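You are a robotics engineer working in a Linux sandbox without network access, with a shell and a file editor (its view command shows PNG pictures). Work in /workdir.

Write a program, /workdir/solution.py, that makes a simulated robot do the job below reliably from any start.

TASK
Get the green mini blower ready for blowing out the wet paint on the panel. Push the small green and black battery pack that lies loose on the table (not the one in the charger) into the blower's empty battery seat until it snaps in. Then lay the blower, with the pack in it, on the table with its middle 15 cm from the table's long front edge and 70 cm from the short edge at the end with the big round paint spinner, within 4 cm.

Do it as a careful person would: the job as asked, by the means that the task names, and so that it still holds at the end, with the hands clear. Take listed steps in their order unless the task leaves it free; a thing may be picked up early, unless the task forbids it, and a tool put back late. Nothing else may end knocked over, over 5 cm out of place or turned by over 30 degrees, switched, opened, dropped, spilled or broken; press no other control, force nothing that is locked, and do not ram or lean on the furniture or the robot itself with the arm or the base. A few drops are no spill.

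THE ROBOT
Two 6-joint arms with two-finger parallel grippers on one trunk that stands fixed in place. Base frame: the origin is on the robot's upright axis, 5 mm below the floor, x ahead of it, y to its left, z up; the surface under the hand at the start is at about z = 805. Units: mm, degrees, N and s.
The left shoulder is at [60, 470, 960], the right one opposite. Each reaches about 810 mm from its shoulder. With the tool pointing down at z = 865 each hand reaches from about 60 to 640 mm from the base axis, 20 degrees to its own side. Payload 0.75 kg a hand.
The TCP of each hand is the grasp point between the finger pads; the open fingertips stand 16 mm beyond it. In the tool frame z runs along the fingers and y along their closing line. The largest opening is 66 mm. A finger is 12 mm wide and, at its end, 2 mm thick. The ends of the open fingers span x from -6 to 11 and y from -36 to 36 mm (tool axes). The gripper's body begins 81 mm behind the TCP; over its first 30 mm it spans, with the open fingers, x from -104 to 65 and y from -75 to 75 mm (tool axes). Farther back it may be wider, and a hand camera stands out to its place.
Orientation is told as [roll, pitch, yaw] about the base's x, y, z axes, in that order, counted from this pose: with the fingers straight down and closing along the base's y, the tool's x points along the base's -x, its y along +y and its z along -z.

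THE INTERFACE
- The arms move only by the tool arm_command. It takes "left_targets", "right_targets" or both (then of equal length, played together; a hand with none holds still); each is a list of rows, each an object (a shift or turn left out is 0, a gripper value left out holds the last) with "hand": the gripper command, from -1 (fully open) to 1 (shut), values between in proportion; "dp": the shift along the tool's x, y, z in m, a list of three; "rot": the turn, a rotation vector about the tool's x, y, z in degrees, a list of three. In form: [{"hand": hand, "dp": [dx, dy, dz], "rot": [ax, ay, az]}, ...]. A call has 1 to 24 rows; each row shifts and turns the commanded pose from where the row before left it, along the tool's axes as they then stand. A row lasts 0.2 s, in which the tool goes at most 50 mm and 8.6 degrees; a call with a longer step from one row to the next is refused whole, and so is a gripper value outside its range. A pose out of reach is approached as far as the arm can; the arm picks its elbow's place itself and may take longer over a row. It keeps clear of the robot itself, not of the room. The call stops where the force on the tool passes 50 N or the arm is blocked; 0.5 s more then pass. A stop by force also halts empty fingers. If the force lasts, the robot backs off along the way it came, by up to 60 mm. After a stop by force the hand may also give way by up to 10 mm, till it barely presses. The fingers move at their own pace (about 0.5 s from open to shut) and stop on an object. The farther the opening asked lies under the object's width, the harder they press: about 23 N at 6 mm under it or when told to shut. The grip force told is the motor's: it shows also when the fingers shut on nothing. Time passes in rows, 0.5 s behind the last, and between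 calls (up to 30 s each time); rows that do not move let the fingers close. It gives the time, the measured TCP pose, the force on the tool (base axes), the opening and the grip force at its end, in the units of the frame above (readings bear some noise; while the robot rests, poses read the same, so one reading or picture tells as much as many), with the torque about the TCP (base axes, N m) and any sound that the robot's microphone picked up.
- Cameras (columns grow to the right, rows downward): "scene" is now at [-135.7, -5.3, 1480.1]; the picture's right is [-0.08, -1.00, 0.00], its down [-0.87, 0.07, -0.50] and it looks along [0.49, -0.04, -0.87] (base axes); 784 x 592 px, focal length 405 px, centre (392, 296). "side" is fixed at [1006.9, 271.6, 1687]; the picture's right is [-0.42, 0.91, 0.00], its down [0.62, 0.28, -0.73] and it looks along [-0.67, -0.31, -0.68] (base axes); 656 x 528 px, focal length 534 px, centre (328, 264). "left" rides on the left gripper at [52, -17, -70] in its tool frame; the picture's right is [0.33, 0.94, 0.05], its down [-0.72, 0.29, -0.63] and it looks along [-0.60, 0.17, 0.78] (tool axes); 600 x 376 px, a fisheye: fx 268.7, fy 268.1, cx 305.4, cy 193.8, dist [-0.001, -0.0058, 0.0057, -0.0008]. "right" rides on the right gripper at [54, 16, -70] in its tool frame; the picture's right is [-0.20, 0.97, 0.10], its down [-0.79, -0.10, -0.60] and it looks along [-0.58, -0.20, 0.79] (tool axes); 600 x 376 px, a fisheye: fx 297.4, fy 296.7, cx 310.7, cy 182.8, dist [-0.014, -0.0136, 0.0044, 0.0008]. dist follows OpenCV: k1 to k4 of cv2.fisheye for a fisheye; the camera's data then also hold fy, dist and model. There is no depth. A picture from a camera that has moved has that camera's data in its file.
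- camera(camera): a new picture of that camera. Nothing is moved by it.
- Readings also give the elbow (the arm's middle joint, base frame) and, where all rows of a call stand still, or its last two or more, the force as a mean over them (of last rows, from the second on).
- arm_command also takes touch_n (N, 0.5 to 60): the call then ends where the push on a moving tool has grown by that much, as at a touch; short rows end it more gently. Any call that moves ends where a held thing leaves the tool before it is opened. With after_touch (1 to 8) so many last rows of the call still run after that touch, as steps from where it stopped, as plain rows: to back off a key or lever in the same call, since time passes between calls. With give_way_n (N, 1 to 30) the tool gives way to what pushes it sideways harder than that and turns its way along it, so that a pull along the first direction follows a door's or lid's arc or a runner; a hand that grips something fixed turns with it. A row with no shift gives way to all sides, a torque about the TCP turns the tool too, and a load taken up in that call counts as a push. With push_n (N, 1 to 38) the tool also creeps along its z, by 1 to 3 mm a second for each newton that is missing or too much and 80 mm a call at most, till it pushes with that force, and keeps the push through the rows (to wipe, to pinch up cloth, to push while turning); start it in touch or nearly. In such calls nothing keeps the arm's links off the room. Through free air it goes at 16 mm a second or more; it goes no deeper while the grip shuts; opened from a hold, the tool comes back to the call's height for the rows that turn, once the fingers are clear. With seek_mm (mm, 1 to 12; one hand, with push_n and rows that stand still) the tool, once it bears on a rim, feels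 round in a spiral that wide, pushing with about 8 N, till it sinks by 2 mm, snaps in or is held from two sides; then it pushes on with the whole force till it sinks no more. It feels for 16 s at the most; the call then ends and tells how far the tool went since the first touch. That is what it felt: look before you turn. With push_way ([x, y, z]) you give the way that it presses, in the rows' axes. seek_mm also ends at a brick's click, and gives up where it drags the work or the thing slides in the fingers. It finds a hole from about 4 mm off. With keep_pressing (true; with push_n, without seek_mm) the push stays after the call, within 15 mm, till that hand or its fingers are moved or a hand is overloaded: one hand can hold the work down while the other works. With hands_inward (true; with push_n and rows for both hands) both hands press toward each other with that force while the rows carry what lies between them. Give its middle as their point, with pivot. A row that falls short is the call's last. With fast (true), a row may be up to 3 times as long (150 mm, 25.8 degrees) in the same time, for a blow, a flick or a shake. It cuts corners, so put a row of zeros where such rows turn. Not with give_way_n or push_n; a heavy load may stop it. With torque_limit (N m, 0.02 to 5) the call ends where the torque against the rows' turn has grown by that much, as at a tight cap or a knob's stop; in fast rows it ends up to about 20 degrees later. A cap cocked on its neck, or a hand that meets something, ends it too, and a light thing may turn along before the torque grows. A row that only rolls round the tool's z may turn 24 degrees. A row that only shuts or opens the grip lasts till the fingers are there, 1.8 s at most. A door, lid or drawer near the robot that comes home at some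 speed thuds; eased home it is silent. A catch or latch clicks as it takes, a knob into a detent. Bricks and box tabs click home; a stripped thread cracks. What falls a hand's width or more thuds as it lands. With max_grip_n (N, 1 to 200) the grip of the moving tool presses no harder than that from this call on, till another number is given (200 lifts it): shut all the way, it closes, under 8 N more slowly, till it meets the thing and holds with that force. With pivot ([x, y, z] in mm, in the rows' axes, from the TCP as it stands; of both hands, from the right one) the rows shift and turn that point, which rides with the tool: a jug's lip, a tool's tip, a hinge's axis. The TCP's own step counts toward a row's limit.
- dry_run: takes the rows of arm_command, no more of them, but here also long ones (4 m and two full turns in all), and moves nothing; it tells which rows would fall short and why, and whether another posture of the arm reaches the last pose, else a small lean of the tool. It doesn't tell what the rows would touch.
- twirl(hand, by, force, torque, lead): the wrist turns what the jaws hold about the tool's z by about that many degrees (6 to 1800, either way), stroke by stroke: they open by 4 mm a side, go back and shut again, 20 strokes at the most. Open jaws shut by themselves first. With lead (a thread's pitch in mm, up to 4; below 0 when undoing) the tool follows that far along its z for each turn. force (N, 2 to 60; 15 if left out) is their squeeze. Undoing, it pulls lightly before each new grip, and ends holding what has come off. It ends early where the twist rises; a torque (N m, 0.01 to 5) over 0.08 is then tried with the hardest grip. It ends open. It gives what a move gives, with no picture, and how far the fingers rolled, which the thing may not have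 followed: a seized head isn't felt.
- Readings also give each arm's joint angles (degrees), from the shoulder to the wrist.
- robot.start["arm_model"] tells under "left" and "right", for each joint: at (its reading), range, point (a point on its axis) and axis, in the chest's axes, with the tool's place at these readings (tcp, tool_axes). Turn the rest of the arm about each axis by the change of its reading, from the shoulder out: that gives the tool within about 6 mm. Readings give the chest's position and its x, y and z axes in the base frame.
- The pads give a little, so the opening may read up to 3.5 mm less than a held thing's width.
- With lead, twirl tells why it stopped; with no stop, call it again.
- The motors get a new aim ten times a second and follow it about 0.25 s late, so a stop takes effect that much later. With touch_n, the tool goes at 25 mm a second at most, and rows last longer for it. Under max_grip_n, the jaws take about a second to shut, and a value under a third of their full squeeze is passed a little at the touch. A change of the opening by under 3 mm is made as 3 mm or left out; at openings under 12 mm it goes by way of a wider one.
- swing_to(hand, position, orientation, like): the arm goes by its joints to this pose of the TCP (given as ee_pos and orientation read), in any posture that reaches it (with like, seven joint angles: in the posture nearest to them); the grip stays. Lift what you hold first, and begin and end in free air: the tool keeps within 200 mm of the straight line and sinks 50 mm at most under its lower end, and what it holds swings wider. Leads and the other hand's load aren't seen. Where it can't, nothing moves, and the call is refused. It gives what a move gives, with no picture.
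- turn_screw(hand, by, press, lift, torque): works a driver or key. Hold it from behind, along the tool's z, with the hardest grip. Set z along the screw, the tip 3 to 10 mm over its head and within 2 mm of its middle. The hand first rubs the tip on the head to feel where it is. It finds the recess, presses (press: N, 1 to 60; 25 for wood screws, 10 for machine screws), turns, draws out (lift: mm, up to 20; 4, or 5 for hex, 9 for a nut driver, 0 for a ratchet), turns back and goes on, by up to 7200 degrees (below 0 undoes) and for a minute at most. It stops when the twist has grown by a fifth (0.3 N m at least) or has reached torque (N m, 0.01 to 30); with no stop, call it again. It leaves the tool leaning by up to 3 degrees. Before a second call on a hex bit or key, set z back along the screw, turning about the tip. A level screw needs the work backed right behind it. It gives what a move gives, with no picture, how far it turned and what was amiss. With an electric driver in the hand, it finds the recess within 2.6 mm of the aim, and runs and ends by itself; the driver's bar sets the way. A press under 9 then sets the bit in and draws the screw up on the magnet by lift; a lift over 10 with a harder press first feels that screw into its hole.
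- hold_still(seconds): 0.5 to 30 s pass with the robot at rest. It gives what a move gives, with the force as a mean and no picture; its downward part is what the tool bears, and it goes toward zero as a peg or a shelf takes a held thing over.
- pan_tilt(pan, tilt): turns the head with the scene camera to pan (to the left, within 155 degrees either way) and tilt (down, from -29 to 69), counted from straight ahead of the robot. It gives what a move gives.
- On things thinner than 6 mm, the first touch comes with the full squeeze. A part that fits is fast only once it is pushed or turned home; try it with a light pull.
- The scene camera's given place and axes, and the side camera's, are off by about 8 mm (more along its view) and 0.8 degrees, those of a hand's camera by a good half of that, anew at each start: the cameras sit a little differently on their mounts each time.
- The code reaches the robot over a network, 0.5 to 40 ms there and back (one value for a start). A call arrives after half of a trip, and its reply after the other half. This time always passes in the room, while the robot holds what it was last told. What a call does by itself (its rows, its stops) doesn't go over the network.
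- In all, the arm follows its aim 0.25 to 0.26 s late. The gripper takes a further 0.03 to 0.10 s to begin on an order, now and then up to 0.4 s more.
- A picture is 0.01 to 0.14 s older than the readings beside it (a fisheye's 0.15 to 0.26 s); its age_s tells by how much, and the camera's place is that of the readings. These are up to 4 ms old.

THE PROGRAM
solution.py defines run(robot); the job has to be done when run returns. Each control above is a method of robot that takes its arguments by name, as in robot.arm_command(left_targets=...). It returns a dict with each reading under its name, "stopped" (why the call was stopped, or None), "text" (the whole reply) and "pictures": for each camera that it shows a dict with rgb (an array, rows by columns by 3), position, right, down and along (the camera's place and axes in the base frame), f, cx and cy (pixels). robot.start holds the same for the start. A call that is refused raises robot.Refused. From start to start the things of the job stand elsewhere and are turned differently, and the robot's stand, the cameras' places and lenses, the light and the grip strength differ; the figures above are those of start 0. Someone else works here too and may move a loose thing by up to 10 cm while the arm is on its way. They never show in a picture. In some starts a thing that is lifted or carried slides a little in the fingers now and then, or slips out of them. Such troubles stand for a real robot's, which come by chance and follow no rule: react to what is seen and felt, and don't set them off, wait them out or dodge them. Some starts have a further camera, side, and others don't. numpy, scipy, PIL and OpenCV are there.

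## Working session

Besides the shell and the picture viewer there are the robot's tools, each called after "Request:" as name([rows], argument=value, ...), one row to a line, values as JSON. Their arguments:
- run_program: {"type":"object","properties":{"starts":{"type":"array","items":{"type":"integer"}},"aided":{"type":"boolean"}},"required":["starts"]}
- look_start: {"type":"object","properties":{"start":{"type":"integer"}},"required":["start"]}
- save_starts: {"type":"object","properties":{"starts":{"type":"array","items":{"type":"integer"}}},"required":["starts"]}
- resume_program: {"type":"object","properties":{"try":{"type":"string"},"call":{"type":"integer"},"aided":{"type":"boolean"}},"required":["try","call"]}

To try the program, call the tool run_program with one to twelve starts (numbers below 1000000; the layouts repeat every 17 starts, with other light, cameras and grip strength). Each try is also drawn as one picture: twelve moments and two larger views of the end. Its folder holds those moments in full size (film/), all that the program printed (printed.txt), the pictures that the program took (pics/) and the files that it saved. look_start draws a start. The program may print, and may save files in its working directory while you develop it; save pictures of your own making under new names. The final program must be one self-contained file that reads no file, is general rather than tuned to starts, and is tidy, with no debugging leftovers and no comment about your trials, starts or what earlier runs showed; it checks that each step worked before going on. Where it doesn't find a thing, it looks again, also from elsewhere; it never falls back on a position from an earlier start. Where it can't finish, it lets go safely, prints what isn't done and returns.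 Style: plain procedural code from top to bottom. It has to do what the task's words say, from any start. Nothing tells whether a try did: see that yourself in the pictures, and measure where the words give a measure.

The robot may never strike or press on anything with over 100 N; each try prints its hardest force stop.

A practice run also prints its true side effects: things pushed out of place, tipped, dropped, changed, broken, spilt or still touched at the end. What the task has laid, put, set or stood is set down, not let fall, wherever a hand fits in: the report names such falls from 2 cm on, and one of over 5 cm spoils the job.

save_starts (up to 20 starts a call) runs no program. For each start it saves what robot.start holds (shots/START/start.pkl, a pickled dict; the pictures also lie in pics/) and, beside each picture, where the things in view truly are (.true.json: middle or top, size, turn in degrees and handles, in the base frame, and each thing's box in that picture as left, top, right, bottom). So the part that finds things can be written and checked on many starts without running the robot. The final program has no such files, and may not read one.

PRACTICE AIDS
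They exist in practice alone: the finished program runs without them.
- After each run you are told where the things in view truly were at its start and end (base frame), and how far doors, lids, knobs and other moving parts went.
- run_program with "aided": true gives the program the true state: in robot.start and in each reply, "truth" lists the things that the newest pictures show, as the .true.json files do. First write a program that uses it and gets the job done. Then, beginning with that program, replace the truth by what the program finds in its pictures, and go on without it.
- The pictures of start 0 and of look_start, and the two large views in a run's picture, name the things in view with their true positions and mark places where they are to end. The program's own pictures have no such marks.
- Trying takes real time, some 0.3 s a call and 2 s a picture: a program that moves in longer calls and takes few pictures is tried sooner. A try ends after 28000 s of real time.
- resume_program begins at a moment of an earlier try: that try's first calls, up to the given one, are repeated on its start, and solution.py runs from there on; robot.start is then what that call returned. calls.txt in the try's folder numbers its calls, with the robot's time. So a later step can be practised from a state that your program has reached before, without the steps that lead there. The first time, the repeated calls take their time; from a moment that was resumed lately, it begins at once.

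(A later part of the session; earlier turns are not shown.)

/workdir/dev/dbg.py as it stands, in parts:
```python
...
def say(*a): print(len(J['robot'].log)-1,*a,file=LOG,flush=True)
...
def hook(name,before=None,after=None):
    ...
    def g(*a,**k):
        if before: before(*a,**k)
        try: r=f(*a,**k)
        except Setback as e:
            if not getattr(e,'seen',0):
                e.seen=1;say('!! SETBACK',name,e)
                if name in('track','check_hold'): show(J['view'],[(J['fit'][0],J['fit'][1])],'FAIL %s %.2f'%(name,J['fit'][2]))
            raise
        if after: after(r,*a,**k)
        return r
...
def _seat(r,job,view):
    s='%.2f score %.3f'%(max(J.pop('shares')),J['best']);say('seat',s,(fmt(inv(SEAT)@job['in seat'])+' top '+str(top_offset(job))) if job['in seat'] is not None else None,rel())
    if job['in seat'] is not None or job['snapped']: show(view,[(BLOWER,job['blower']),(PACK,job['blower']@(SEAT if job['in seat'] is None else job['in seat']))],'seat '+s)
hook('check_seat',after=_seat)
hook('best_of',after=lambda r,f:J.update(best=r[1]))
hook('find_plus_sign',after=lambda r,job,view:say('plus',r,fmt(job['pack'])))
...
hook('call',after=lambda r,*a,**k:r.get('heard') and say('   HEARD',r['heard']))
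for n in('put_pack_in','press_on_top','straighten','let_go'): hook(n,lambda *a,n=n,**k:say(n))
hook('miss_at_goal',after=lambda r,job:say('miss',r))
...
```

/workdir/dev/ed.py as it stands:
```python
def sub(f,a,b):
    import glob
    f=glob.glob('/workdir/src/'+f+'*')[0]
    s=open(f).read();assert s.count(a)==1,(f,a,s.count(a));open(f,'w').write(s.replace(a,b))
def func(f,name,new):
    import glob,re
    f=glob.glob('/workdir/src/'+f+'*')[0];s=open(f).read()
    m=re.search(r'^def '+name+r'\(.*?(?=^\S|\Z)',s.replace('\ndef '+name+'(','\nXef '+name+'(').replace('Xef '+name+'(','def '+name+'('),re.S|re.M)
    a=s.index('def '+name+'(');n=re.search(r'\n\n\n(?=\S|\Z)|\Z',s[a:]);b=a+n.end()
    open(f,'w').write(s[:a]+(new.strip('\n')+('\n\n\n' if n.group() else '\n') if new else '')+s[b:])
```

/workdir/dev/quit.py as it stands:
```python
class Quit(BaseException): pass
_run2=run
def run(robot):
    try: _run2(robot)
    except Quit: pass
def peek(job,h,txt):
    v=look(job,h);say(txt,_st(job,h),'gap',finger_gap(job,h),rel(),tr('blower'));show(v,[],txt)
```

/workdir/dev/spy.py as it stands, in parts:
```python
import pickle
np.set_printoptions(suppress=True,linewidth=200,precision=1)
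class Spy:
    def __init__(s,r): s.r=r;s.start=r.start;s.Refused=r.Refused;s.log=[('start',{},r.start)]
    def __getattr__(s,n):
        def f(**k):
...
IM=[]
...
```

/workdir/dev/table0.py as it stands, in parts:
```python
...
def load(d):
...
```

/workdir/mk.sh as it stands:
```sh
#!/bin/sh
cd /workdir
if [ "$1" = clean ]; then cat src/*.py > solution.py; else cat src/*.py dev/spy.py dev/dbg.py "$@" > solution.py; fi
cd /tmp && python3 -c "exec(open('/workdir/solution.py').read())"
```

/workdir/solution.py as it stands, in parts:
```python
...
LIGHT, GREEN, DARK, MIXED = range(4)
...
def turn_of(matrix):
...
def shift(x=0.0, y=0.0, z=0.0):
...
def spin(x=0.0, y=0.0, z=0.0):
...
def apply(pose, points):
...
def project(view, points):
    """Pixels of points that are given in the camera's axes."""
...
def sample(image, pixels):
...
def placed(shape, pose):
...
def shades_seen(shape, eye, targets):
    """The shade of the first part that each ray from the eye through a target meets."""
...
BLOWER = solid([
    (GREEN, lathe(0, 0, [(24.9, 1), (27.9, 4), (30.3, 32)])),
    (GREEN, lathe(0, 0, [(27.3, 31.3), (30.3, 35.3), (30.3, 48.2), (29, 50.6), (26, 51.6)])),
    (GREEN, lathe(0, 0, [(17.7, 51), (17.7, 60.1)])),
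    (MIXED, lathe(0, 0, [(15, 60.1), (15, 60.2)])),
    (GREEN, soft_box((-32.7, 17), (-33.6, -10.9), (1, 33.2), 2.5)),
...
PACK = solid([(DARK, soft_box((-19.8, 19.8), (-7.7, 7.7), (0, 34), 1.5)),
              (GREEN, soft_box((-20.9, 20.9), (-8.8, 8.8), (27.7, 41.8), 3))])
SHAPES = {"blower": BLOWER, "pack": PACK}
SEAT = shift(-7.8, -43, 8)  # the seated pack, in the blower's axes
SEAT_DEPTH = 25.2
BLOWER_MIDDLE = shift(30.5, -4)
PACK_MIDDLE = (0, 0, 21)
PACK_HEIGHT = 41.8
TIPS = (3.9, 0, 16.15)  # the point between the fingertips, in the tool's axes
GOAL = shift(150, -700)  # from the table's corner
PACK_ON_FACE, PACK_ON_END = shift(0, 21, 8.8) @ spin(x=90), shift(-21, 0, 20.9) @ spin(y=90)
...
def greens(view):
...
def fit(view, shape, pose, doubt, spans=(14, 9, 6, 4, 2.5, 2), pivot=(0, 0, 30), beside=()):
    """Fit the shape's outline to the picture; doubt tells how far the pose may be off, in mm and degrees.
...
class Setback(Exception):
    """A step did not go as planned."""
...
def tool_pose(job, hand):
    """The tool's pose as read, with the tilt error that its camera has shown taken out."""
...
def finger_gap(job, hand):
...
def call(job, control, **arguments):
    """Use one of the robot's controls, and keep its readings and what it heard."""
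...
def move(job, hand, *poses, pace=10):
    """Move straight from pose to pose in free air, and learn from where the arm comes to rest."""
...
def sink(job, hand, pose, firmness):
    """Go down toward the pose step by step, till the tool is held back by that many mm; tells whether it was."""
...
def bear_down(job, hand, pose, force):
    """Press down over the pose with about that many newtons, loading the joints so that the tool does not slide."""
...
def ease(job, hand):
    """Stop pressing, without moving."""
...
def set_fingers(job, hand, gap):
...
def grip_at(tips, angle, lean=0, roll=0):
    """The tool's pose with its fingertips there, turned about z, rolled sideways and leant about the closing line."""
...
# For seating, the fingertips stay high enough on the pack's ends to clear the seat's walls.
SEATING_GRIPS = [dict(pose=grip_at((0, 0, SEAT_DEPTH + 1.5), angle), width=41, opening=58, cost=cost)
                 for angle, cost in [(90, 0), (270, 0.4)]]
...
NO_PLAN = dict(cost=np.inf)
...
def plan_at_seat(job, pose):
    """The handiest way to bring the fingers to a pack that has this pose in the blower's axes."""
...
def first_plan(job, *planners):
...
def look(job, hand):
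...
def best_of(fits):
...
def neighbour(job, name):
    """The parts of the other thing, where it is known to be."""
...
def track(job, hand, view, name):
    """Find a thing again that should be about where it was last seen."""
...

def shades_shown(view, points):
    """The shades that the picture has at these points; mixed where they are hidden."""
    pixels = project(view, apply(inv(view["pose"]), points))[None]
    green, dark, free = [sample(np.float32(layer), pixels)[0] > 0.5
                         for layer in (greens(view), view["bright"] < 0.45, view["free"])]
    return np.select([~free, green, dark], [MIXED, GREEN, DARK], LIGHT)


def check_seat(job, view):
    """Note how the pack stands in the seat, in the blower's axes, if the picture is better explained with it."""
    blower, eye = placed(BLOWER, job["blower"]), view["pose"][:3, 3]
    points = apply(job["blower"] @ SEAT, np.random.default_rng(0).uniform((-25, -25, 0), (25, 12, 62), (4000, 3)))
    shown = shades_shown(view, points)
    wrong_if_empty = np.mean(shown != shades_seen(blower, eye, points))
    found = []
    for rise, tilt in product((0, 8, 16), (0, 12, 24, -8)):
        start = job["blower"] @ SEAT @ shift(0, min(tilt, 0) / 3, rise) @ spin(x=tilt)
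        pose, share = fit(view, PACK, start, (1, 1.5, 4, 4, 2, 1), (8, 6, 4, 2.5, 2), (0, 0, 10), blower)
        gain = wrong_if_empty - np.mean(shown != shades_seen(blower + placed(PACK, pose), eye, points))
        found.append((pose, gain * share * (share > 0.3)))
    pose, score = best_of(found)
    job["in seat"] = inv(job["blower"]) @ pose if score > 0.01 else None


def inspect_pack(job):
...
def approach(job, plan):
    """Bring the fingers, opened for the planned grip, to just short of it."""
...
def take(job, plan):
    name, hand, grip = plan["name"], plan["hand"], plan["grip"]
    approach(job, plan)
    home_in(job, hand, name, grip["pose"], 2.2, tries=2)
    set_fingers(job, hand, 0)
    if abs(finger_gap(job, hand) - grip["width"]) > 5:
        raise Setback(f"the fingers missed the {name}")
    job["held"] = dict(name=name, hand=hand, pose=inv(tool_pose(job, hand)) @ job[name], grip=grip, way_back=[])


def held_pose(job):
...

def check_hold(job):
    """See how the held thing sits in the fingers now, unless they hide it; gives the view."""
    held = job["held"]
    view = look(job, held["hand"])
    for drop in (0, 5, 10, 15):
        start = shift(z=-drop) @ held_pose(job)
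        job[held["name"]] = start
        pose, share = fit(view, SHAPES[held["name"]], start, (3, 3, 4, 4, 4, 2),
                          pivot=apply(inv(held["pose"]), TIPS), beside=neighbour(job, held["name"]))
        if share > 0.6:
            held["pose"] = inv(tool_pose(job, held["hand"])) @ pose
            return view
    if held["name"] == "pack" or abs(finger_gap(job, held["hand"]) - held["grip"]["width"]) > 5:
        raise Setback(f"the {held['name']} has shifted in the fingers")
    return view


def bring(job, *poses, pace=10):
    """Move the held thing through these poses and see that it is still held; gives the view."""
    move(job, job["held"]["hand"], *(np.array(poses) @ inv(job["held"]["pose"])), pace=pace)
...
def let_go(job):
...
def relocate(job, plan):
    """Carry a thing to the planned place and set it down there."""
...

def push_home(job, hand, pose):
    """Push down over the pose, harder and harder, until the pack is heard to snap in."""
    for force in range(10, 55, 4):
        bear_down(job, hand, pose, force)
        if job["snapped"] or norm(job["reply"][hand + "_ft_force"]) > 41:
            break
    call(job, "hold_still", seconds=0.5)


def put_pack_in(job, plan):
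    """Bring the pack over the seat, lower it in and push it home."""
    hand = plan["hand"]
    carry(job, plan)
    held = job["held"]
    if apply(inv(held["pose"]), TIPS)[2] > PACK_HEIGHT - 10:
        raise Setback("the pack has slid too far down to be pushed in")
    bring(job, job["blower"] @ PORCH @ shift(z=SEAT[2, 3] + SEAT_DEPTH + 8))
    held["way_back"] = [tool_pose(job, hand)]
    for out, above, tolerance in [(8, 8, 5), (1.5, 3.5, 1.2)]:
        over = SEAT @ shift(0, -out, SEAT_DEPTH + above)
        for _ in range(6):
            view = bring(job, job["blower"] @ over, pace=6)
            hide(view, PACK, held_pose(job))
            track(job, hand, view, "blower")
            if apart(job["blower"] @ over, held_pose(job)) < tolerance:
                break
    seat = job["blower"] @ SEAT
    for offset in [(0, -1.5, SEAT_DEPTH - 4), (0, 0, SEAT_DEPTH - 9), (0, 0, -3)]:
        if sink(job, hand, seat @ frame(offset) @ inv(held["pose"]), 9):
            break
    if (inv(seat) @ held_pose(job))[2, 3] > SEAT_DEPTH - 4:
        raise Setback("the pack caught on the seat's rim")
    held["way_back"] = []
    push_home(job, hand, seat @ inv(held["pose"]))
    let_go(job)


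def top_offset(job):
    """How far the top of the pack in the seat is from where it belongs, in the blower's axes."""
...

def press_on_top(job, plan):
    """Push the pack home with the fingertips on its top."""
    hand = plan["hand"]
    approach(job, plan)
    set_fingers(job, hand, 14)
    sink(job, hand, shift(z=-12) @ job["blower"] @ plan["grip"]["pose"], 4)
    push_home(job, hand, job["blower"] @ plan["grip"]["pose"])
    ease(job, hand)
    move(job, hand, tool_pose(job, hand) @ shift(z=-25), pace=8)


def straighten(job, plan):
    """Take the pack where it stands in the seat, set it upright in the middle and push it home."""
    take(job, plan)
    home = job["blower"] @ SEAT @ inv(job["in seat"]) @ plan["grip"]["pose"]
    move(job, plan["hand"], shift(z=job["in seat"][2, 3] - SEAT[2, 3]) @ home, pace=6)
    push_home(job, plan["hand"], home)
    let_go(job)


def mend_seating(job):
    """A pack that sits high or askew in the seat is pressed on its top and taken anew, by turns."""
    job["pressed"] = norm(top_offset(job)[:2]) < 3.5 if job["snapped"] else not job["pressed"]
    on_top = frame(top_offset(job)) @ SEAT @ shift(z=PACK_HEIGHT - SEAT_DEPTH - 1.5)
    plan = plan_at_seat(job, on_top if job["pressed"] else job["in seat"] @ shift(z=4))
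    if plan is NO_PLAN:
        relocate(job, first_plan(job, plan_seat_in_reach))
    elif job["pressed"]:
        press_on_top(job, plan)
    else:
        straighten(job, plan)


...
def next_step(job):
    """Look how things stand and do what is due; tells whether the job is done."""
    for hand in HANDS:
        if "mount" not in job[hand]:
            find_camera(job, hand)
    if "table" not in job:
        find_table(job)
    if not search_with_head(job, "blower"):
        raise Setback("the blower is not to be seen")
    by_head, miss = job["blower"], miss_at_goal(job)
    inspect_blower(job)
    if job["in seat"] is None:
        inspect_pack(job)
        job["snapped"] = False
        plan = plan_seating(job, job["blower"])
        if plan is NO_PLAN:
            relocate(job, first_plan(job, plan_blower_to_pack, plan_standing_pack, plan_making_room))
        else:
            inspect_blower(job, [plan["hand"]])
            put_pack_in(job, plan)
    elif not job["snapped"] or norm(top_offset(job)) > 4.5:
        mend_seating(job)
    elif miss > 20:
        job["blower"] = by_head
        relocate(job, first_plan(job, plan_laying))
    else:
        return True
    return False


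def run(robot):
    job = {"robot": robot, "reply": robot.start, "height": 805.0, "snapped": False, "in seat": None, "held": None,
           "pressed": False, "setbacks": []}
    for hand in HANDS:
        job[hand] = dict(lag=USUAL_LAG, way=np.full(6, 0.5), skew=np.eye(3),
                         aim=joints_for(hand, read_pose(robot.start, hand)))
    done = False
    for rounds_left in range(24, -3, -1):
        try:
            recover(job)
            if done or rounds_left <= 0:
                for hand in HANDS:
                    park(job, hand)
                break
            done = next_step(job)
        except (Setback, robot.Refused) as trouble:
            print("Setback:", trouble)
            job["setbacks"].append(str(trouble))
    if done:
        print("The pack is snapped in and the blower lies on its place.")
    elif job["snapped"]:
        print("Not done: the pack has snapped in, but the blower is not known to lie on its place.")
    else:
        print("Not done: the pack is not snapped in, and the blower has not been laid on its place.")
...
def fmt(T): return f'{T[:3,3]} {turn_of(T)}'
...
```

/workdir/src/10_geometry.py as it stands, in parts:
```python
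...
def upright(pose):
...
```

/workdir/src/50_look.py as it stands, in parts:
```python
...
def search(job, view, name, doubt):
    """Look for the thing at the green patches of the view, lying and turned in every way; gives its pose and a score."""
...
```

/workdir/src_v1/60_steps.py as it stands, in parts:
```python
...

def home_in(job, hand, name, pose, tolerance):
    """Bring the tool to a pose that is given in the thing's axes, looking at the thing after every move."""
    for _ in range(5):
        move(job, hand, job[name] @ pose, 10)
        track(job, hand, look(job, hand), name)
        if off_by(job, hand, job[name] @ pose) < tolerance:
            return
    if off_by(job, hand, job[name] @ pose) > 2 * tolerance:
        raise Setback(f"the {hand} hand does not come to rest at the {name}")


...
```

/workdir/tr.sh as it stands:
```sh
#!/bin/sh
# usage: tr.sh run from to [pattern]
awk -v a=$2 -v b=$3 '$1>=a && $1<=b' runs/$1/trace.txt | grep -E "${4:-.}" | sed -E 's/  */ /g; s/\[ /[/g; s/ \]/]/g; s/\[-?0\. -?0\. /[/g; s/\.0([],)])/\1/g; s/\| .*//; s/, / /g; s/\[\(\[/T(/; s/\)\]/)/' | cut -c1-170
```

View /workdir/m1.png

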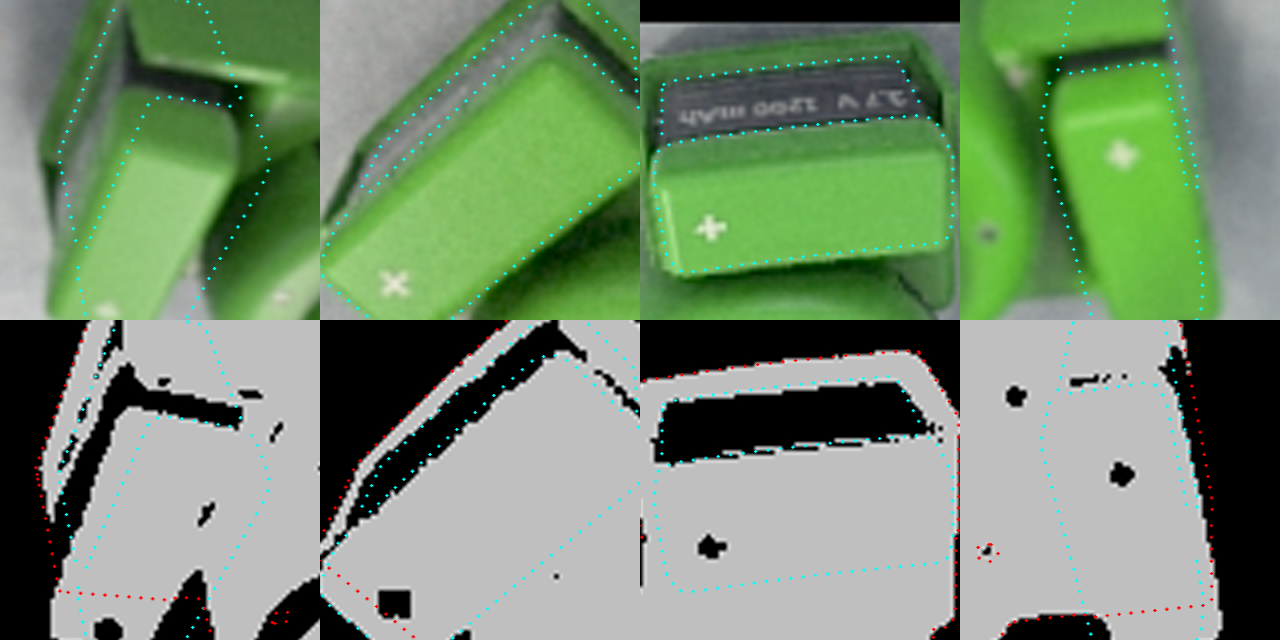

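```bash
cd /workdir && python3 - <<'EOF'
exec(open('/workdir/dev/ed.py').read())
sub('25','''SEAT_DEPTH = 25.2
''','''SEAT_DEPTH = 25.2
ON_CATCH = SEAT @ shift(z=9)  # where the seat's catch holds the pack up until it snaps in
LEANING = SEAT @ shift(0, -2.7, 10.5) @ spin(x=-13)  # on the catch, and against the seat's back wall
STANCES = [*[SEAT @ spin(x=lean) for lean in range(-8, 25, 4)], ON_CATCH, LEANING,
           *[SEAT @ shift(0, y, 11) @ spin(x=102) for y in (1, -6)]]
''')
func('50','shades_shown','')
func('50','check_seat','''
def check_seat(job, view):
    """Note how the pack stands in the seat, in the blower's axes, if the picture's green is better explained with it."""
    seen = inv(view["pose"]) @ job["blower"]
    points = apply(SEAT, np.random.default_rng(0).uniform((-25, -45, 0), (25, 18, 55), (5000, 3)))
    pixels = project(view, apply(seen, points))[None]
    green, free = [sample(np.float32(layer), pixels)[0] > 0.5 for layer in (greens(view), view["free"])]
    empty = shades_seen(BLOWER, inv(seen)[:3, 3], points)
    found = []
    for stance in [shift(aside) @ stance for aside, stance in product((0, -2, 2), STANCES)]:
        filled = shades_seen(BLOWER + placed(PACK, stance), inv(seen)[:3, 3], points)
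        votes = np.where(green == (filled == GREEN), 1, -1)[((filled == GREEN) != (empty == GREEN)) & free & (empty != MIXED)]
        found.append((stance, votes.sum(), len(votes)))
    stance, lead, count = best_of(found)
    job["in seat"] = stance if upright(stance) and (job["snapped"] or lead > 12 + count / 5) else None
''')
func('60','home_in','''
def home_in(job, hand, name, pose, tolerance):
    """Bring the tool to a pose that is given in the thing's axes, looking at the thing after every move."""
    for allowed in tolerance * np.linspace(1, 2, 5):
        move(job, hand, job[name] @ pose)
        track(job, hand, look(job, hand), name)
        if norm(apply(tool_pose(job, hand), TIPS) - apply(job[name] @ pose, TIPS)) < allowed:
            return
    raise Setback(f"the {hand} hand does not come to rest at the {name}")
''')
func('60','off_by','')
sub('60','grip["pose"], 2.2, tries=2)','grip["pose"], 2.4)')
func('60','check_hold','''
def check_hold(job):
    """See how the held thing sits in the fingers now; gives the view.

    Where the fingers hide it, their opening has to tell, but that will not do for a grip that must be exact."""
    held = job["held"]
    name, hand = held["name"], held["hand"]
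    view = look(job, hand)
    for drop in (0, 5, 10, 15):
        job[name] = shift(z=-drop) @ held_pose(job)
        pose, share = fit(view, SHAPES[name], job[name], (3, 3, 4, 4, 4, 2),
                          pivot=apply(inv(held["pose"]), TIPS), beside=neighbour(job, name))
        if share > 0.6:
            held["pose"] = inv(tool_pose(job, hand)) @ pose
            return view
    if held["grip"].get("exact") or abs(finger_gap(job, hand) - held["grip"]["width"]) > 5:
        raise Setback(f"the {name} has shifted in the fingers")
    return view
''')
sub('48','width=41, opening=58, cost=cost)','width=41, opening=58, cost=cost, exact=True)')
func('60','push_home','''
def push_home(job, hand, home):
    """Push down, harder and harder, until the pack is heard to snap in; home is the tool's pose by then."""
    for force in range(10, 55, 4):
        bear_down(job, hand, home, force)
        if job["snapped"] or norm(job["reply"][hand + "_ft_force"]) > 41 or (tool_pose(job, hand) - home)[2, 3] < -5:
            break
    call(job, "hold_still", seconds=0.5)


def push_in_and_let_go(job, hand, home):
    """Push the held pack home. Where the fingers slide on it instead, leave it leaning so that it cannot fall out."""
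    push_home(job, hand, home)
    if not job["snapped"]:
        ease(job, hand)
        move(job, hand, job["blower"] @ LEANING @ inv(job["blower"] @ ON_CATCH) @ tool_pose(job, hand), pace=5)
    let_go(job)
''')
sub('60','''    push_home(job, hand, seat @ inv(held["pose"]))
    let_go(job)
''','''    push_in_and_let_go(job, hand, seat @ inv(held["pose"]))
''')
func('60','top_offset','')
func('60','press_on_top','''
def press_on_top(job, plan):
    """Push the pack home with the fingertips on its top."""
    hand = plan["hand"]
    approach(job, plan)
    set_fingers(job, hand, 14)
    home = job["blower"] @ SEAT @ inv(ON_CATCH) @ plan["grip"]["pose"]
    if sink(job, hand, shift(z=-8) @ home, 4):
        push_home(job, hand, home)
        job["snapped"] = job["snapped"] or abs(tool_pose(job, hand) - home)[2, 3] < 3
    ease(job, hand)
    move(job, hand, shift(z=30) @ home, pace=8)
''')
func('60','straighten','''
def straighten(job, plan):
    """Take a pack that has snapped in askew, set it upright and push it home."""
    job["straightened"] += 1
    take(job, plan)
    home = job["blower"] @ SEAT @ inv(job["in seat"]) @ plan["grip"]["pose"]
    move(job, plan["hand"], home, pace=6)
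    push_in_and_let_go(job, plan["hand"], home)
''')
func('60','mend_seating','''
def mend_seating(job):
    """Deal with a pack that sits high or askew in the seat."""
    plan = plan_at_seat(job, job["in seat"] @ shift(z=4) if job["snapped"] else ON_CATCH @ shift(z=ABOVE_GRIP))
    if plan is NO_PLAN:
        relocate(job, first_plan(job, plan_seat_in_reach))
    elif job["snapped"]:
        straighten(job, plan)
    else:
        press_on_top(job, plan)
''')
sub('48','''SEATING_GRIPS = [dict(pose=grip_at((0, 0, SEAT_DEPTH + 1.5), angle), width=41, opening=58, cost=cost, exact=True)
''','''ABOVE_GRIP = 15
SEATING_GRIPS = [dict(pose=grip_at((0, 0, PACK_HEIGHT - ABOVE_GRIP), angle), width=41, opening=58, cost=cost, exact=True)
''')
sub('60','''    elif not job["snapped"] or norm(top_offset(job)) > 4.5:''','''    elif not job["snapped"] or (norm(turn_of(job["in seat"])) > 6 and job["straightened"] < 2):''')
sub('60','"pressed": False','"straightened": 0')
s=open('dev/dbg.py').read()
s=s.replace("""s='%.2f score %.3f'%(max(J.pop('shares')),J['best']);say('seat',s,(fmt(inv(SEAT)@job['in seat'])+' top '+str(top_offset(job)))""","""s='votes %d/%d'%J['best'];say('seat',s,fmt(inv(SEAT)@job['in seat'])""").replace("J.update(best=r[1])","J.update(best=tuple(r[1:]))")
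open('dev/dbg.py','w').write(s)
EOF
./mk.sh && grep -n "top_offset\|off_by\|pressed\|shades_shown" solution.py
```

```text
(no output)
```

Request:
run_program(starts=[19,21,23,24,26,27,29,31,32,33], aided=true)

```text
start 19: the program ran to its end; ended at 558 s after 367 calls; force stops 0; side effects: blower/battery was dropped, not set down; blower was dropped, not set down; picture: runs/021_start19/film.png
truly, at the start (base frame, mm): mini blower middle [282.0, 44.0, 837.0], turned -134.0 degrees; pouring table front top [325.0, -62.0, 807.0], turned -89.0 degrees; blower impeller middle [306.0, 63.0, 862.0], turned to -0.0 degrees (shut 0.0, open 360.0); blower switch middle [332.0, 32.0, 861.0], turned to 8.0 degrees (shut 8.0, open -8.0); battery pack middle [338.0, -256.0, 828.0], turned -107.0 degrees; crimson paint pot middle [563.0, -389.0, 831.0], turned -29.0 degrees; crimson paint lid middle [563.0, -389.0, 812.0], turned -29.0 degrees
truly, at the end (base frame, mm): mini blower middle [343.0, -585.0, 837.0], turned 6.0 degrees; pouring table front top [325.0, -62.0, 807.0], turned -89.0 degrees; battery pack middle [219.0, -487.0, 816.0], turned -156.0 degrees; blower impeller middle [314.0, -593.0, 812.0], turned to 0.1 degrees (shut 0.0, open 360.0); blower switch middle [322.0, -632.0, 814.0], turned to 7.8 degrees (shut 8.0, open -8.0)
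truly, parts that move: blower impeller turns from 0 (shut) to 360 (open) degrees: -0 at the start, -0 to 0.2 on the way, 0.1 at the end; blower switch turns from 8 (shut) to -8 (open) degrees: 8 at the start, 7.8 to 8 on the way, 7.8 at the end; kitchen scale tare button slides from 0 (shut) to 2 (open) mm: -0 at the start, -0 to -0 on the way, -0 at the end
Setback: stopped in row 5 (right hand): the held thing left the tool; the commanded pose is now the measured one
Setback: the blower is not to be seen
Setback: the blower is not to be seen
Setback: the blower is not to be seen
Setback: the blower is not to be seen
Setback: the blower is not to be seen
Setback: the blower is not to be seen
Setback: the blower is not to be seen
Setback: the blower is not to be seen
Setback: the blower is no longer where it was
Setback: the blower is no longer where it was
Setback: the blower is no longer where it was
Setback: the blower is not to be seen
Setback: the blower is not to be seen
Setback: the blower is no longer where it was
Setback: the blower is no longer where it was
Setback: the blower is no longer where it was
Setback: the blower is no longer where it was
Setback: the blower is no longer where it was
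Setback: the blower is no longer where it was
Setback: the blower is no longer where it was
Setback: the blower is no longer where it was
Not done: the pack is not snapped in, and the blower has not been laid on its place.

start 21: the program ran to its end; ended at 253 s after 174 calls; force stops 0; side effects: none; picture: runs/021_start21/film.png
truly, at the start (base frame, mm): mini blower middle [347.0, -42.0, 837.0], turned 99.0 degrees; pouring table front top [346.0, -101.0, 807.0], turned -90.0 degrees; blower impeller middle [348.0, -73.0, 862.0], turned to -0.0 degrees (shut 0.0, open 360.0); blower switch middle [308.0, -75.0, 861.0], turned to 8.0 degrees (shut 8.0, open -8.0); battery pack middle [364.0, -296.0, 828.0], turned -128.0 degrees; wet painted panel middle [676.0, -45.0, 824.0], turned -116.0 degrees
truly, at the end (base frame, mm): mini blower middle [367.0, 113.0, 837.0], turned 22.0 degrees; pouring table front top [346.0, -101.0, 807.0], turned -90.0 degrees
truly, parts that move: blower impeller turns from 0 (shut) to 360 (open) degrees: -0 at the start, -0 to -0 on the way, 0 at the end; blower switch turns from 8 (shut) to -8 (open) degrees: 8 at the start, 8 to 8 on the way, 8 at the end
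The pack is snapped in and the blower lies on its place.

start 23: the program ran to its end; ended at 265 s after 183 calls; force stops 0; side effects: none; picture: runs/021_start23/film.png
truly, at the start (base frame, mm): mini blower middle [401.0, -40.0, 831.0], turned 132.0 degrees; pouring table front top [378.0, -80.0, 800.0], turned -86.0 degrees; blower switch middle [386.0, -89.0, 855.0], turned to 8.0 degrees (shut 8.0, open -8.0); blower impeller middle [418.0, -66.0, 856.0], turned to -0.0 degrees (shut 0.0, open 360.0); battery pack middle [419.0, -263.0, 821.0], turned -64.0 degrees; bottle cap middle [616.0, 265.0, 978.0], turned 92.0 degrees; pouring medium bottle middle [616.0, 265.0, 892.0], turned 92.0 degrees
truly, at the end (base frame, mm): mini blower middle [392.0, 140.0, 831.0], turned 43.0 degrees; pouring table front top [378.0, -80.0, 800.0], turned -86.0 degrees
truly, parts that move: blower switch turns from 8 (shut) to -8 (open) degrees: 8 at the start, 8 to 8 on the way, 8 at the end; blower impeller turns from 0 (shut) to 360 (open) degrees: -0 at the start, -0 to -0 on the way, -0 at the end
The pack is snapped in and the blower lies on its place.

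start 24: the program ran to its end; ended at 278 s after 187 calls; force stops 0; side effects: none; picture: runs/021_start24/film.png
truly, at the start (base frame, mm): mini blower middle [382.0, -12.0, 836.0], turned 83.0 degrees; pouring table front top [378.0, -91.0, 806.0], turned -93.0 degrees; blower switch middle [335.0, -33.0, 860.0], turned to 8.0 degrees (shut 8.0, open -8.0); blower impeller middle [374.0, -42.0, 861.0], turned to -0.0 degrees (shut 0.0, open 360.0); battery pack middle [391.0, -282.0, 827.0], turned -140.0 degrees; bottle cap middle [630.0, 234.0, 988.0], turned -1.0 degrees; washing-up liquid bottle middle [630.0, 234.0, 900.0], turned -1.0 degrees; crimson paint pot middle [591.0, -435.0, 830.0], turned -33.0 degrees; crimson paint lid middle [591.0, -435.0, 811.0], turned -33.0 degrees; wet painted panel middle [727.0, -10.0, 823.0], turned -53.0 degrees; thin white paint pot middle [688.0, -439.0, 832.0], turned 37.0 degrees; thin white paint lid middle [688.0, -439.0, 811.0], turned 37.0 degrees
truly, at the end (base frame, mm): mini blower middle [418.0, 124.0, 836.0], turned 49.0 degrees; pouring table front top [378.0, -91.0, 806.0], turned -93.0 degrees
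truly, parts that move: blower switch turns from 8 (shut) to -8 (open) degrees: 8 at the start, 8 to 8 on the way, 8 at the end; blower impeller turns from 0 (shut) to 360 (open) degrees: -0 at the start, -0 to -0 on the way, -0 at the end
The pack is snapped in and the blower lies on its place.

start 26: the program ran to its end; ended at 267 s after 178 calls; force stops 0; side effects: none; picture: runs/021_start26/film.png
truly, at the start (base frame, mm): mini blower middle [418.0, -25.0, 835.0], turned 96.0 degrees; pouring table front top [383.0, -53.0, 804.0], turned -89.0 degrees; battery pack middle [411.0, -224.0, 825.0], turned -113.0 degrees; blower switch middle [377.0, -55.0, 858.0], turned to 8.0 degrees (shut 8.0, open -8.0); blower impeller middle [416.0, -56.0, 860.0], turned to -0.0 degrees (shut 0.0, open 360.0); bottle cap middle [594.0, 303.0, 987.0], turned -50.0 degrees; washing-up liquid bottle middle [594.0, 303.0, 898.0], turned -50.0 degrees; crimson paint pot middle [621.0, -379.0, 828.0], turned -29.0 degrees; crimson paint lid middle [621.0, -379.0, 810.0], turned -29.0 degrees; white paint cup middle [605.0, -534.0, 854.0], turned -89.0 degrees; thin white paint pot middle [718.0, -376.0, 830.0], turned 41.0 degrees; wet painted panel middle [712.0, 16.0, 821.0], turned -63.0 degrees; thin white paint lid middle [718.0, -376.0, 810.0], turned 41.0 degrees
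truly, at the end (base frame, mm): mini blower middle [402.0, 180.0, 835.0], turned 91.0 degrees; pouring table front top [383.0, -53.0, 804.0], turned -89.0 degrees
truly, parts that move: blower switch turns from 8 (shut) to -8 (open) degrees: 8 at the start, 8 to 8 on the way, 8 at the end; blower impeller turns from 0 (shut) to 360 (open) degrees: -0 at the start, -0 to -0 on the way, -0 at the end; spinner speed dial turns from 0 (shut) to 180 (open) degrees: 0 at the start, 0 to 0 on the way, 0 at the end
The pack is snapped in and the blower lies on its place.

start 27: the program ran to its end; ended at 508 s after 335 calls; force stops 0; side effects: none; picture: runs/021_start27/film.png
truly, at the start (base frame, mm): mini blower middle [583.0, -15.0, 830.0], turned 27.0 degrees; pouring table front top [535.0, -12.0, 799.0], turned -97.0 degrees; blower switch middle [540.0, 12.0, 854.0], turned to 8.0 degrees (shut 8.0, open -8.0); battery pack middle [533.0, -180.0, 820.0], turned -40.0 degrees; blower impeller middle [554.0, -25.0, 855.0], turned to -0.0 degrees (shut 0.0, open 360.0)
truly, at the end (base frame, mm): mini blower middle [585.0, 201.0, 830.0], turned -37.0 degrees; pouring table front top [535.0, -12.0, 799.0], turned -97.0 degrees
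truly, parts that move: blower switch turns from 8 (shut) to -8 (open) degrees: 8 at the start, 8 to 8 on the way, 8 at the end; blower impeller turns from 0 (shut) to 360 (open) degrees: -0 at the start, -0 to -0 on the way, -0 at the end; spinner speed dial turns from 0 (shut) to 180 (open) degrees: 0 at the start, 0 to 0 on the way, 0 at the end
Setback: the blower is no longer where it was
Setback: the blower is no longer where it was
The pack is snapped in and the blower lies on its place.

start 29: the program ran to its end; ended at 326 s after 208 calls; force stops 0; side effects: none; picture: runs/021_start29/film.png
truly, at the start (base frame, mm): mini blower middle [384.0, -75.0, 840.0], turned -80.0 degrees; pouring table front top [383.0, -24.0, 810.0], turned -87.0 degrees; blower impeller middle [383.0, -44.0, 865.0], turned to -0.0 degrees (shut 0.0, open 360.0); blower switch middle [423.0, -41.0, 864.0], turned to 8.0 degrees (shut 8.0, open -8.0); battery pack middle [400.0, -211.0, 831.0], turned -74.0 degrees; bottle cap middle [599.0, 385.0, 987.0], turned -33.0 degrees; pouring medium bottle middle [599.0, 385.0, 901.0], turned -33.0 degrees
truly, at the end (base frame, mm): mini blower middle [395.0, 196.0, 840.0], turned 43.0 degrees; pouring table front top [383.0, -24.0, 810.0], turned -87.0 degrees; blower switch middle [346.0, 210.0, 864.0], turned to 8.0 degrees (shut 8.0, open -8.0)
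truly, parts that move: blower impeller turns from 0 (shut) to 360 (open) degrees: -0 at the start, -0 to -0 on the way, -0 at the end; blower switch turns from 8 (shut) to -8 (open) degrees: 8 at the start, 8 to 8 on the way, 8 at the end
Setback: stopped in row 17 (left hand): the held thing left the tool; the commanded pose is now the measured one
The pack is snapped in and the blower lies on its place.

start 31: the program ran to its end; ended at 273 s after 190 calls; force stops 0; side effects: none; picture: runs/021_start31/film.png
truly, at the start (base frame, mm): mini blower middle [438.0, 14.0, 822.0], turned -70.0 degrees; pouring table front top [391.0, -92.0, 791.0], turned -86.0 degrees; blower impeller middle [432.0, 44.0, 846.0], turned to -0.0 degrees (shut 0.0, open 360.0); blower switch middle [470.0, 54.0, 845.0], turned to 8.0 degrees (shut 8.0, open -8.0); battery pack middle [426.0, -283.0, 812.0], turned -57.0 degrees; bottle cap middle [640.0, -210.0, 976.0], turned 162.0 degrees; washing-up liquid bottle middle [640.0, -210.0, 888.0], turned 162.0 degrees
truly, at the end (base frame, mm): mini blower middle [399.0, 126.0, 822.0], turned -10.0 degrees; pouring table front top [391.0, -92.0, 791.0], turned -86.0 degrees
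truly, parts that move: blower impeller turns from 0 (shut) to 360 (open) degrees: -0 at the start, -0 to -0 on the way, -0 at the end; blower switch turns from 8 (shut) to -8 (open) degrees: 8 at the start, 8 to 8 on the way, 8 at the end
The pack is snapped in and the blower lies on its place.

start 32: the program ran to its end; ended at 304 s after 190 calls; force stops 0; side effects: none; picture: runs/021_start32/film.png
truly, at the start (base frame, mm): mini blower middle [433.0, -1.0, 834.0], turned 85.0 degrees; pouring table front top [385.0, -69.0, 804.0], turned -86.0 degrees; blower switch middle [388.0, -24.0, 858.0], turned to 8.0 degrees (shut 8.0, open -8.0); blower impeller middle [427.0, -31.0, 859.0], turned to 0.0 degrees (shut 0.0, open 360.0); battery pack middle [427.0, -247.0, 825.0], turned -49.0 degrees; bottle cap middle [593.0, 319.0, 986.0], turned -159.0 degrees; washing-up liquid bottle middle [593.0, 319.0, 898.0], turned -159.0 degrees
truly, at the end (base frame, mm): mini blower middle [395.0, 146.0, 834.0], turned -8.0 degrees; pouring table front top [385.0, -69.0, 804.0], turned -86.0 degrees
truly, parts that move: blower switch turns from 8 (shut) to -8 (open) degrees: 8 at the start, 8 to 8 on the way, 8 at the end; blower impeller turns from 0 (shut) to 360 (open) degrees: 0 at the start, 0 to 0 on the way, 0 at the end
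Setback: the blower is no longer where it was
The pack is snapped in and the blower lies on its place.

start 33: the program ran to its end; ended at 342 s after 226 calls; force stops 0; side effects: none; picture: runs/021_start33/film.png
truly, at the start (base frame, mm): mini blower middle [410.0, 83.0, 832.0], turned -103.0 degrees; pouring table front top [386.0, 42.0, 802.0], turned -87.0 degrees; battery pack middle [415.0, -141.0, 823.0], turned -108.0 degrees; blower impeller middle [420.0, 112.0, 857.0], turned to -0.0 degrees (shut 0.0, open 360.0); blower switch middle [458.0, 99.0, 856.0], turned to 8.0 degrees (shut 8.0, open -8.0); bottle cap middle [441.0, 525.0, 984.0], turned -2.0 degrees; washing-up liquid bottle middle [441.0, 525.0, 896.0], turned -2.0 degrees
truly, at the end (base frame, mm): mini blower middle [404.0, 258.0, 832.0], turned 33.0 degrees; pouring table front top [386.0, 42.0, 802.0], turned -87.0 degrees; bottle cap middle [441.0, 525.0, 984.0], turned -2.0 degrees; washing-up liquid bottle middle [441.0, 525.0, 896.0], turned -2.0 degrees; blower switch middle [359.0, 281.0, 856.0], turned to 8.0 degrees (shut 8.0, open -8.0); blower impeller middle [377.0, 245.0, 857.0], turned to -0.0 degrees (shut 0.0, open 360.0)
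truly, parts that move: blower impeller turns from 0 (shut) to 360 (open) degrees: -0 at the start, -0 to -0 on the way, -0 at the end; blower switch turns from 8 (shut) to -8 (open) degrees: 8 at the start, 8 to 8 on the way, 8 at the end; spinner speed dial turns from 0 (shut) to 180 (open) degrees: 0 at the start, 0 to 0 on the way, 0 at the end
The pack is snapped in and the blower lies on its place.
```

```bash
cd /workdir && ./tr.sh 021_start19 95 200 | grep -v -E 'homed|table|miss' | head -44; cat > dev/lg.py <<'EOF'
import pickle,sys,numpy as np
L=pickle.load(open(f'/workdir/runs/{sys.argv[1]}/log.pkl','rb'))
for i in range(int(sys.argv[2]),int(sys.argv[3])+1):
    n,k,r=L[i]
    if n=='camera': print(i,'   ',*[(np.int32(t['centre']).tolist(),int(t['yaw']),t['tilt']) for t in r.get('truth',[]) if t['name'] in('mini blower','battery pack')])
    elif n=='arm_command':
        h=list(k)[0].split('_')[0];print(i,h[0],len(k[h+'_targets']),r.get('heard') or '',r[h+'_ee_pos'],np.int32(r[h+'_ft_force']),r[h+'_finger_gap'],r[h+'_grip_force'])
EOF
```

```text
97 == step; snapped False
101 search blower head 0.91 [331.3 -112.4 800.3] [17.9] T(355 -106 837] 18 0) 
104 search blower hand 0.91 [325.7 -113.9 798.6] [-0.8 -0.5 18.8] T(355 -106 837] 18 0) 
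104 seat votes -95/97 None TRUE mid [-22. -94. -8.] tilt 0
104 track right blower 0.93 [324.3 -112.2 800.] [18.8] skew [3.4 3.2] T(355 -106 837] 18 0)
109 search pack head 0.87 [346.1 -254.1 800.] [73.2] T(339 -251 828] -103 0) 
111 search blower hand 0.96 [316.2 -112.2 799.7] [0.3 1.1 19.7] T(355 -106 837] 18 0) 
111 search pack hand 0.98 [339. -254.8 801.6] [0.7 -0.4 -101.4] T(339 -251 828] -103 0) 
111 plus True [337.4 -255.1 801.7] [-101.4]
113 search blower hand 0.91 [325.5 -112.1 799.5] [-0. -0.4 19.] T(355 -106 837] 18 0) 
113 seat votes -61/63 None TRUE mid [-22. -94. -8.] tilt 0
113 track right blower 0.93 [324.5 -112.2 799.8] [19.] skew [3.1 3.2] T(355 -106 837] 18 0)
113 put_pack_in
113 TAKE pack right width 41 lean -0 roll 0 cost 1.5 [337.4 -255.1 801.7] [-101.4] -> [339.5 -193.3 798.4] [19.7]
116 track right pack 0.87 [343.5 -251.5 804.] [-101.4] skew [3.4 2.6] T(339 -251 828] -103 0)
118 track right pack 0.93 [342. -251.5 805.2] [-100.9] skew [3.1 2.4] T(339 -251 828] -103 0)
121 track right pack 0.99 [341. -251.1 805.] [-100.4] skew [2.9 2.5] T(339 -251 828] -103 0)
123 track right pack 0.99 [340.8 -250.8 805.2] [-100.2] skew [2.6 2.6] T(339 -251 828] -103 0)
124 gap 40.9 33.2
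126 hold 0.98 slid [0.2 1.5 -0.9] [-0.7 -0.4 0.3] T(340 -250 847] -104 1)
128 hold 0.93 slid [-0.2 1.7 -1.5] [-0.9 -0.9 0.1] T(340 -226 841] -56 1)
130 hold 0.89 slid [-0.3 1.8 -1.7] [-0.9 -0.6 0.2] T(340 -208 840] -20 2)
132 hold 0.83 slid [0. 0.9 0.8] [-0.5 -0.4 0.2] T(340 -189 839] 17 1)
134 hold 0.92 slid [0.1 0.9 0.8] [-0.5 -0.1 0.3] T(340 -193 863] 17 1)
136 hold 0.82 slid [-0.8 1.8 -2.] [-1.4 0.7 0.6] T(331 -165 863] 17 2)
136 track right blower 0.83 [326.2 -110.4 803.8] [20.] skew [2.1 3.5] T(355 -106 837] 18 0)
136 pack-seat [-2. -11. 30.5] [0.4 0. -1.4]
138 hold 0.96 slid [-0.2 1.7 -1.3] [-0.5 -0.6 0.3] T(329 -156 861] 18 2)
138 track right blower 0.89 [326.5 -110.4 803.8] [19.9] skew [1.9 3.5] T(355 -106 837] 18 0)
138 pack-seat [-2. -2.3 27.8] [-1.2 1.7 0.1]
140 hold 0.96 slid [0.5 1.4 -0.4] [-0.3 0.7 0.6] T(331 -155 862] 17 0)
140 track right blower 0.86 [326.3 -110. 803.8] [19.8] skew [2. 3.6] T(355 -106 837] 18 0)
140 pack-seat [0.9 -1.4 27.6] [-0.1 -1.3 -0.4]
143 sink False tips-seat [0.9 -0.4 48.2] z 876.1 F [-9.9 -11 -1.4] short 0.6
146 sink False tips-seat [1. 0.7 44.6] z 872.5 F [-7.5 -10.3 3.7] short 2.0
154 sink True tips-seat [4.5 3.4 36.2] z 864.2 F [1.2 0.7 17.1] short 12.9
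155 bear 10 tips-seat [1.9 1.8 35.8] z 863.7 F [-1.4 -2.5 8.8]
156 bear 14 tips-seat [1.7 1.7 35.8] z 863.7 F [6.6 9.1 17.4]
157 bear 18 tips-seat [1.6 1.6 35.6] z 863.5 F [8.3 9.1 20.2]
158 bear 22 tips-seat [1.5 1.6 35.4] z 863.3 F [3.1 3.5 18.4]
159 bear 26 tips-seat [0.9 1.4 34.7] z 862.6 F [1 1.4 20.4]
160 bear 30 tips-seat [-1.2 0.4 31.3] z 859.2 F [4.5 5.2 23]
161 bear 34 tips-seat [-3.2 -1.2 25.2] z 853.1 F [5.5 5.3 24.8]
162 bear 38 tips-seat [-3.3 -0.8 24.1] z 852.0 F [1.9 4.6 31.7]
```

```bash
cd /workdir && python3 dev/lg.py 021_start19 159 182; sed -n 168,180p runs/021_start19/calls.txt | tr '\n' ' '; ls runs/021_start19/film
```

```text
159 r 2  [332.6, -147.7, 862.6] [ 1  1 20] 40.9 32.9
160 r 2  [331.1, -149.2, 859.2] [ 4  5 23] 41.2 33.4
161 r 3  [329.8, -151.2, 853.1] [ 5  5 24] 39.3 32.3
162 r 3  [329.6, -151.0, 852.0] [ 1  4 31] 39.1 32.5
163 r 2  [329.6, -151.0, 851.7] [ 3  3 38] 39.0 31.7
164 r 2  [329.9, -150.9, 851.6] [ 0  2 38] 39.0 31.4
165 r 2  [329.9, -150.9, 851.6] [ 1  2 41] 39.0 31.6
167 r 5  [329.7, -150.5, 851.5] [-5 -4  5] 39.0 31.4
168 r 10  [330.2, -146.6, 853.3] [ -7 -12   3] 39.1 31.9
169 r 1  [330.4, -146.2, 853.2] [ -7 -13   1] 39.1 31.6
170 r 3  [330.5, -145.9, 853.4] [ -7 -12   1] 39.7 0.1
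171 r 9  [326.7, -136.2, 888.6] [ 0 -1 -9] 39.9 0.1
172 r 3  [327.0, -135.3, 891.1] [ 7 11 -4] 39.9 0.1
173 r 1  [326.5, -134.8, 891.2] [ 3  4 -7] 39.9 0.0
174 r 3  [325.9, -134.6, 891.3] [ 1  1 -8] 39.7 0.1
175 r 10  [322.2, -122.2, 938.4] [ 0 -1 -9] 39.7 0.0
176 r 3  [322.2, -122.1, 940.5] [ 5  9 -4] 40.1 0.0
177 r 20  [194.2, -442.0, 1192.8] [6 3 6] 40.1 0.0
180     ([226, -476, 1185], -88, 16) ([187, -439, 1183], -88, 5)
168 250.0 s arm_command 169 250.8 s arm_command 170 256.7 s arm_command 171 259.0 s arm_command 172 265.0 s arm_command 173 265.7 s arm_command 174 271.6 s arm_command 175 274.2 s arm_command 176 280.1 s arm_command 177 284.6 s arm_command 178 285.7 s pan_tilt 179 286.7 s hold_still 180 286.7 s camera 00_0s.png
01_45s.png
02_157s.png
03_287s.png
04_323s.png
05_341s.png
06_376s.png
07_419s.png
08_456s.png
09_489s.png
10_539s.png
11_558s.png
```

```bash
cd /workdir && python3 - <<'EOF'
import glob,pickle,re
for r in sorted(glob.glob('runs/016_*')+glob.glob('runs/021_*')):
    T=open(r+'/trace.txt').read().split('\n');k=[i for i,l in enumerate(T) if 'HEARD snap' in l]
    if not k: continue
    L=pickle.load(open(r+'/log.pkl','rb'));n=int(T[k[0]].split()[0]);h=list(L[n][1])[0].split('_')[0]
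    sl=[l for l in T[:k[0]] if ' hold' in l][-4]
    print(r[5:],re.search(r'slid \[.*?\]',sl).group(),re.sub(' +',' ',T[k[0]+1])[:42],[L[i][2][h+'_finger_gap'] for i in range(n-1,n+4)],[round(L[i][2][h+'_ee_pos'][2]-L[n][2][h+'_ee_pos'][2],1) for i in (n-1,n+1,n+2)],int(L[n-1][2][h+'_ft_force'][2]),L[n][2][h+'_grip_force'])
EOF
python3 dev/state.py 021_start19 166 && cat > dev/x4.py <<'EOF'
def FIRST(job):
    h='right';seat=job['blower']@SEAT
    ease(job,h);peek(job,h,'eased')
    for k in range(4):
        move(job,h,shift(z=6)@tool_pose(job,h),pace=5);peek(job,h,'lifted')
    raise Quit
EOF
./mk.sh dev/st.py dev/quit.py dev/x4.py
```

```text
016_start14 slid [-0.1  0.4  1.4] 121 bear 30 tips-seat [-4.2 0.2 27.6] z 84 [40.8, 40.8, 40.8, 40.8, 57.8] [7.7, 0.0, 0.1] 21 27.2
016_start17 slid [-0.1 -0.9 -0.7] 126 bear 42 tips-seat [-3.8 -2.6 26.9] z 8 [41.0, 41.0, 41.0, 41.0, 58.2] [7.3, -0.1, -0.4] 31 21.4
016_start18 slid [-0.2 -0.  -1.7] 208 bear 30 tips-seat [-0.3 -1.7 26.5] z 8 [40.7, 40.7, 40.7, 40.7, 57.4] [5.9, 0.0, -0.3] 23 33.1
016_start22 slid [0.2 1.  0.1] 128 bear 38 tips-seat [-1.9 1.4 26.9] z 85 [41.0, 41.0, 41.0, 41.0, 58.0] [8.0, 0.0, 0.0] 26 31.5
016_start24 slid [-0.  -1.2  0.7] 168 bear 26 tips-seat [-2.5 -1.7 29. ] z 8 [40.9, 40.9, 40.9, 40.9, 58.0] [7.1, -0.1, -0.1] 20 26.0
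016_start25 slid [-0.2  0.3  0.6] 313 bear 14 tips-seat [ 0.5 0.4 28.3] z 84 [40.7, 40.7, 40.7, 40.7, 57.7] [1.0, -1.0, -1.0] 10 32.8
016_start28 slid [-0.1  0.1 -0.3] 124 bear 30 tips-seat [-2.8 -2.3 27.3] z 8 [40.9, 41.0, 41.0, 41.0, 58.0] [7.1, 0.0, 0.2] 23 25.5
016_start30 slid [-0.1  1.1 -0.4] 247 bear 30 tips-seat [-3.7 -1.8 28.8] z 8 [41.1, 41.1, 41.1, 41.1, 58.1] [7.8, 0.0, -0.1] 21 25.3
021_start21 slid [-0.  -0.3  0. ] 123 bear 46 tips-seat [-3.6 -2.3 27.4] z 8 [40.8, 40.8, 40.8, 40.8, 57.9] [6.9, -0.1, 0.1] 32 33.8
021_start23 slid [ 0.  -0.5 -0.4] 124 bear 30 tips-seat [-1.2 -1.4 26.6] z 8 [40.8, 40.8, 40.8, 40.8, 57.8] [6.8, 0.0, -0.1] 23 33.5
021_start24 slid [-0.  -1.1 -0.1] 125 bear 26 tips-seat [-2.7 -0.3 28.1] z 8 [40.9, 40.9, 40.9, 40.9, 58.0] [4.2, 0.0, 0.0] 15 25.9
021_start26 slid [ 0.   1.1 -0.7] 117 bear 38 tips-seat [-1.5 -1.6 27.6] z 8 [41.0, 41.3, 41.0, 41.0, 58.1] [8.0, 0.0, 0.0] 28 23.6
021_start27 slid [ 0.1 -0.7  2.3] 224 bear 22 tips-seat [-1.2 -2. 29.5] z 85 [41.2, 41.2, 41.2, 41.2, 58.2] [7.3, 0.0, -0.1] 13 22.6
021_start29 slid [-0.1  0.3 -0.7] 121 bear 26 tips-seat [-1. -2.1 27.7] z 86 [40.9, 40.9, 40.9, 40.9, 58.0] [7.4, 0.0, -0.2] 18 32.4
021_start31 slid [-0.1  0.   0.5] 128 bear 34 tips-seat [-1.6 -1. 26.9] z 84 [40.7, 40.7, 40.7, 40.7, 57.9] [7.4, 0.0, 0.1] 24 33.3
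021_start32 slid [-0.1 -0.6  1. ] 136 bear 34 tips-seat [-3.8 -2.4 30.4] z 8 [40.9, 40.9, 40.9, 40.9, 57.8] [7.5, 0.0, 0.3] 23 32.6
021_start33 slid [0.5 0.1 0.4] 166 bear 30 tips-seat [ 0. -0.4 28.1] z 85 [40.7, 41.0, 40.7, 40.7, 57.8] [7.4, -0.1, 0.0] 18 33.8
```

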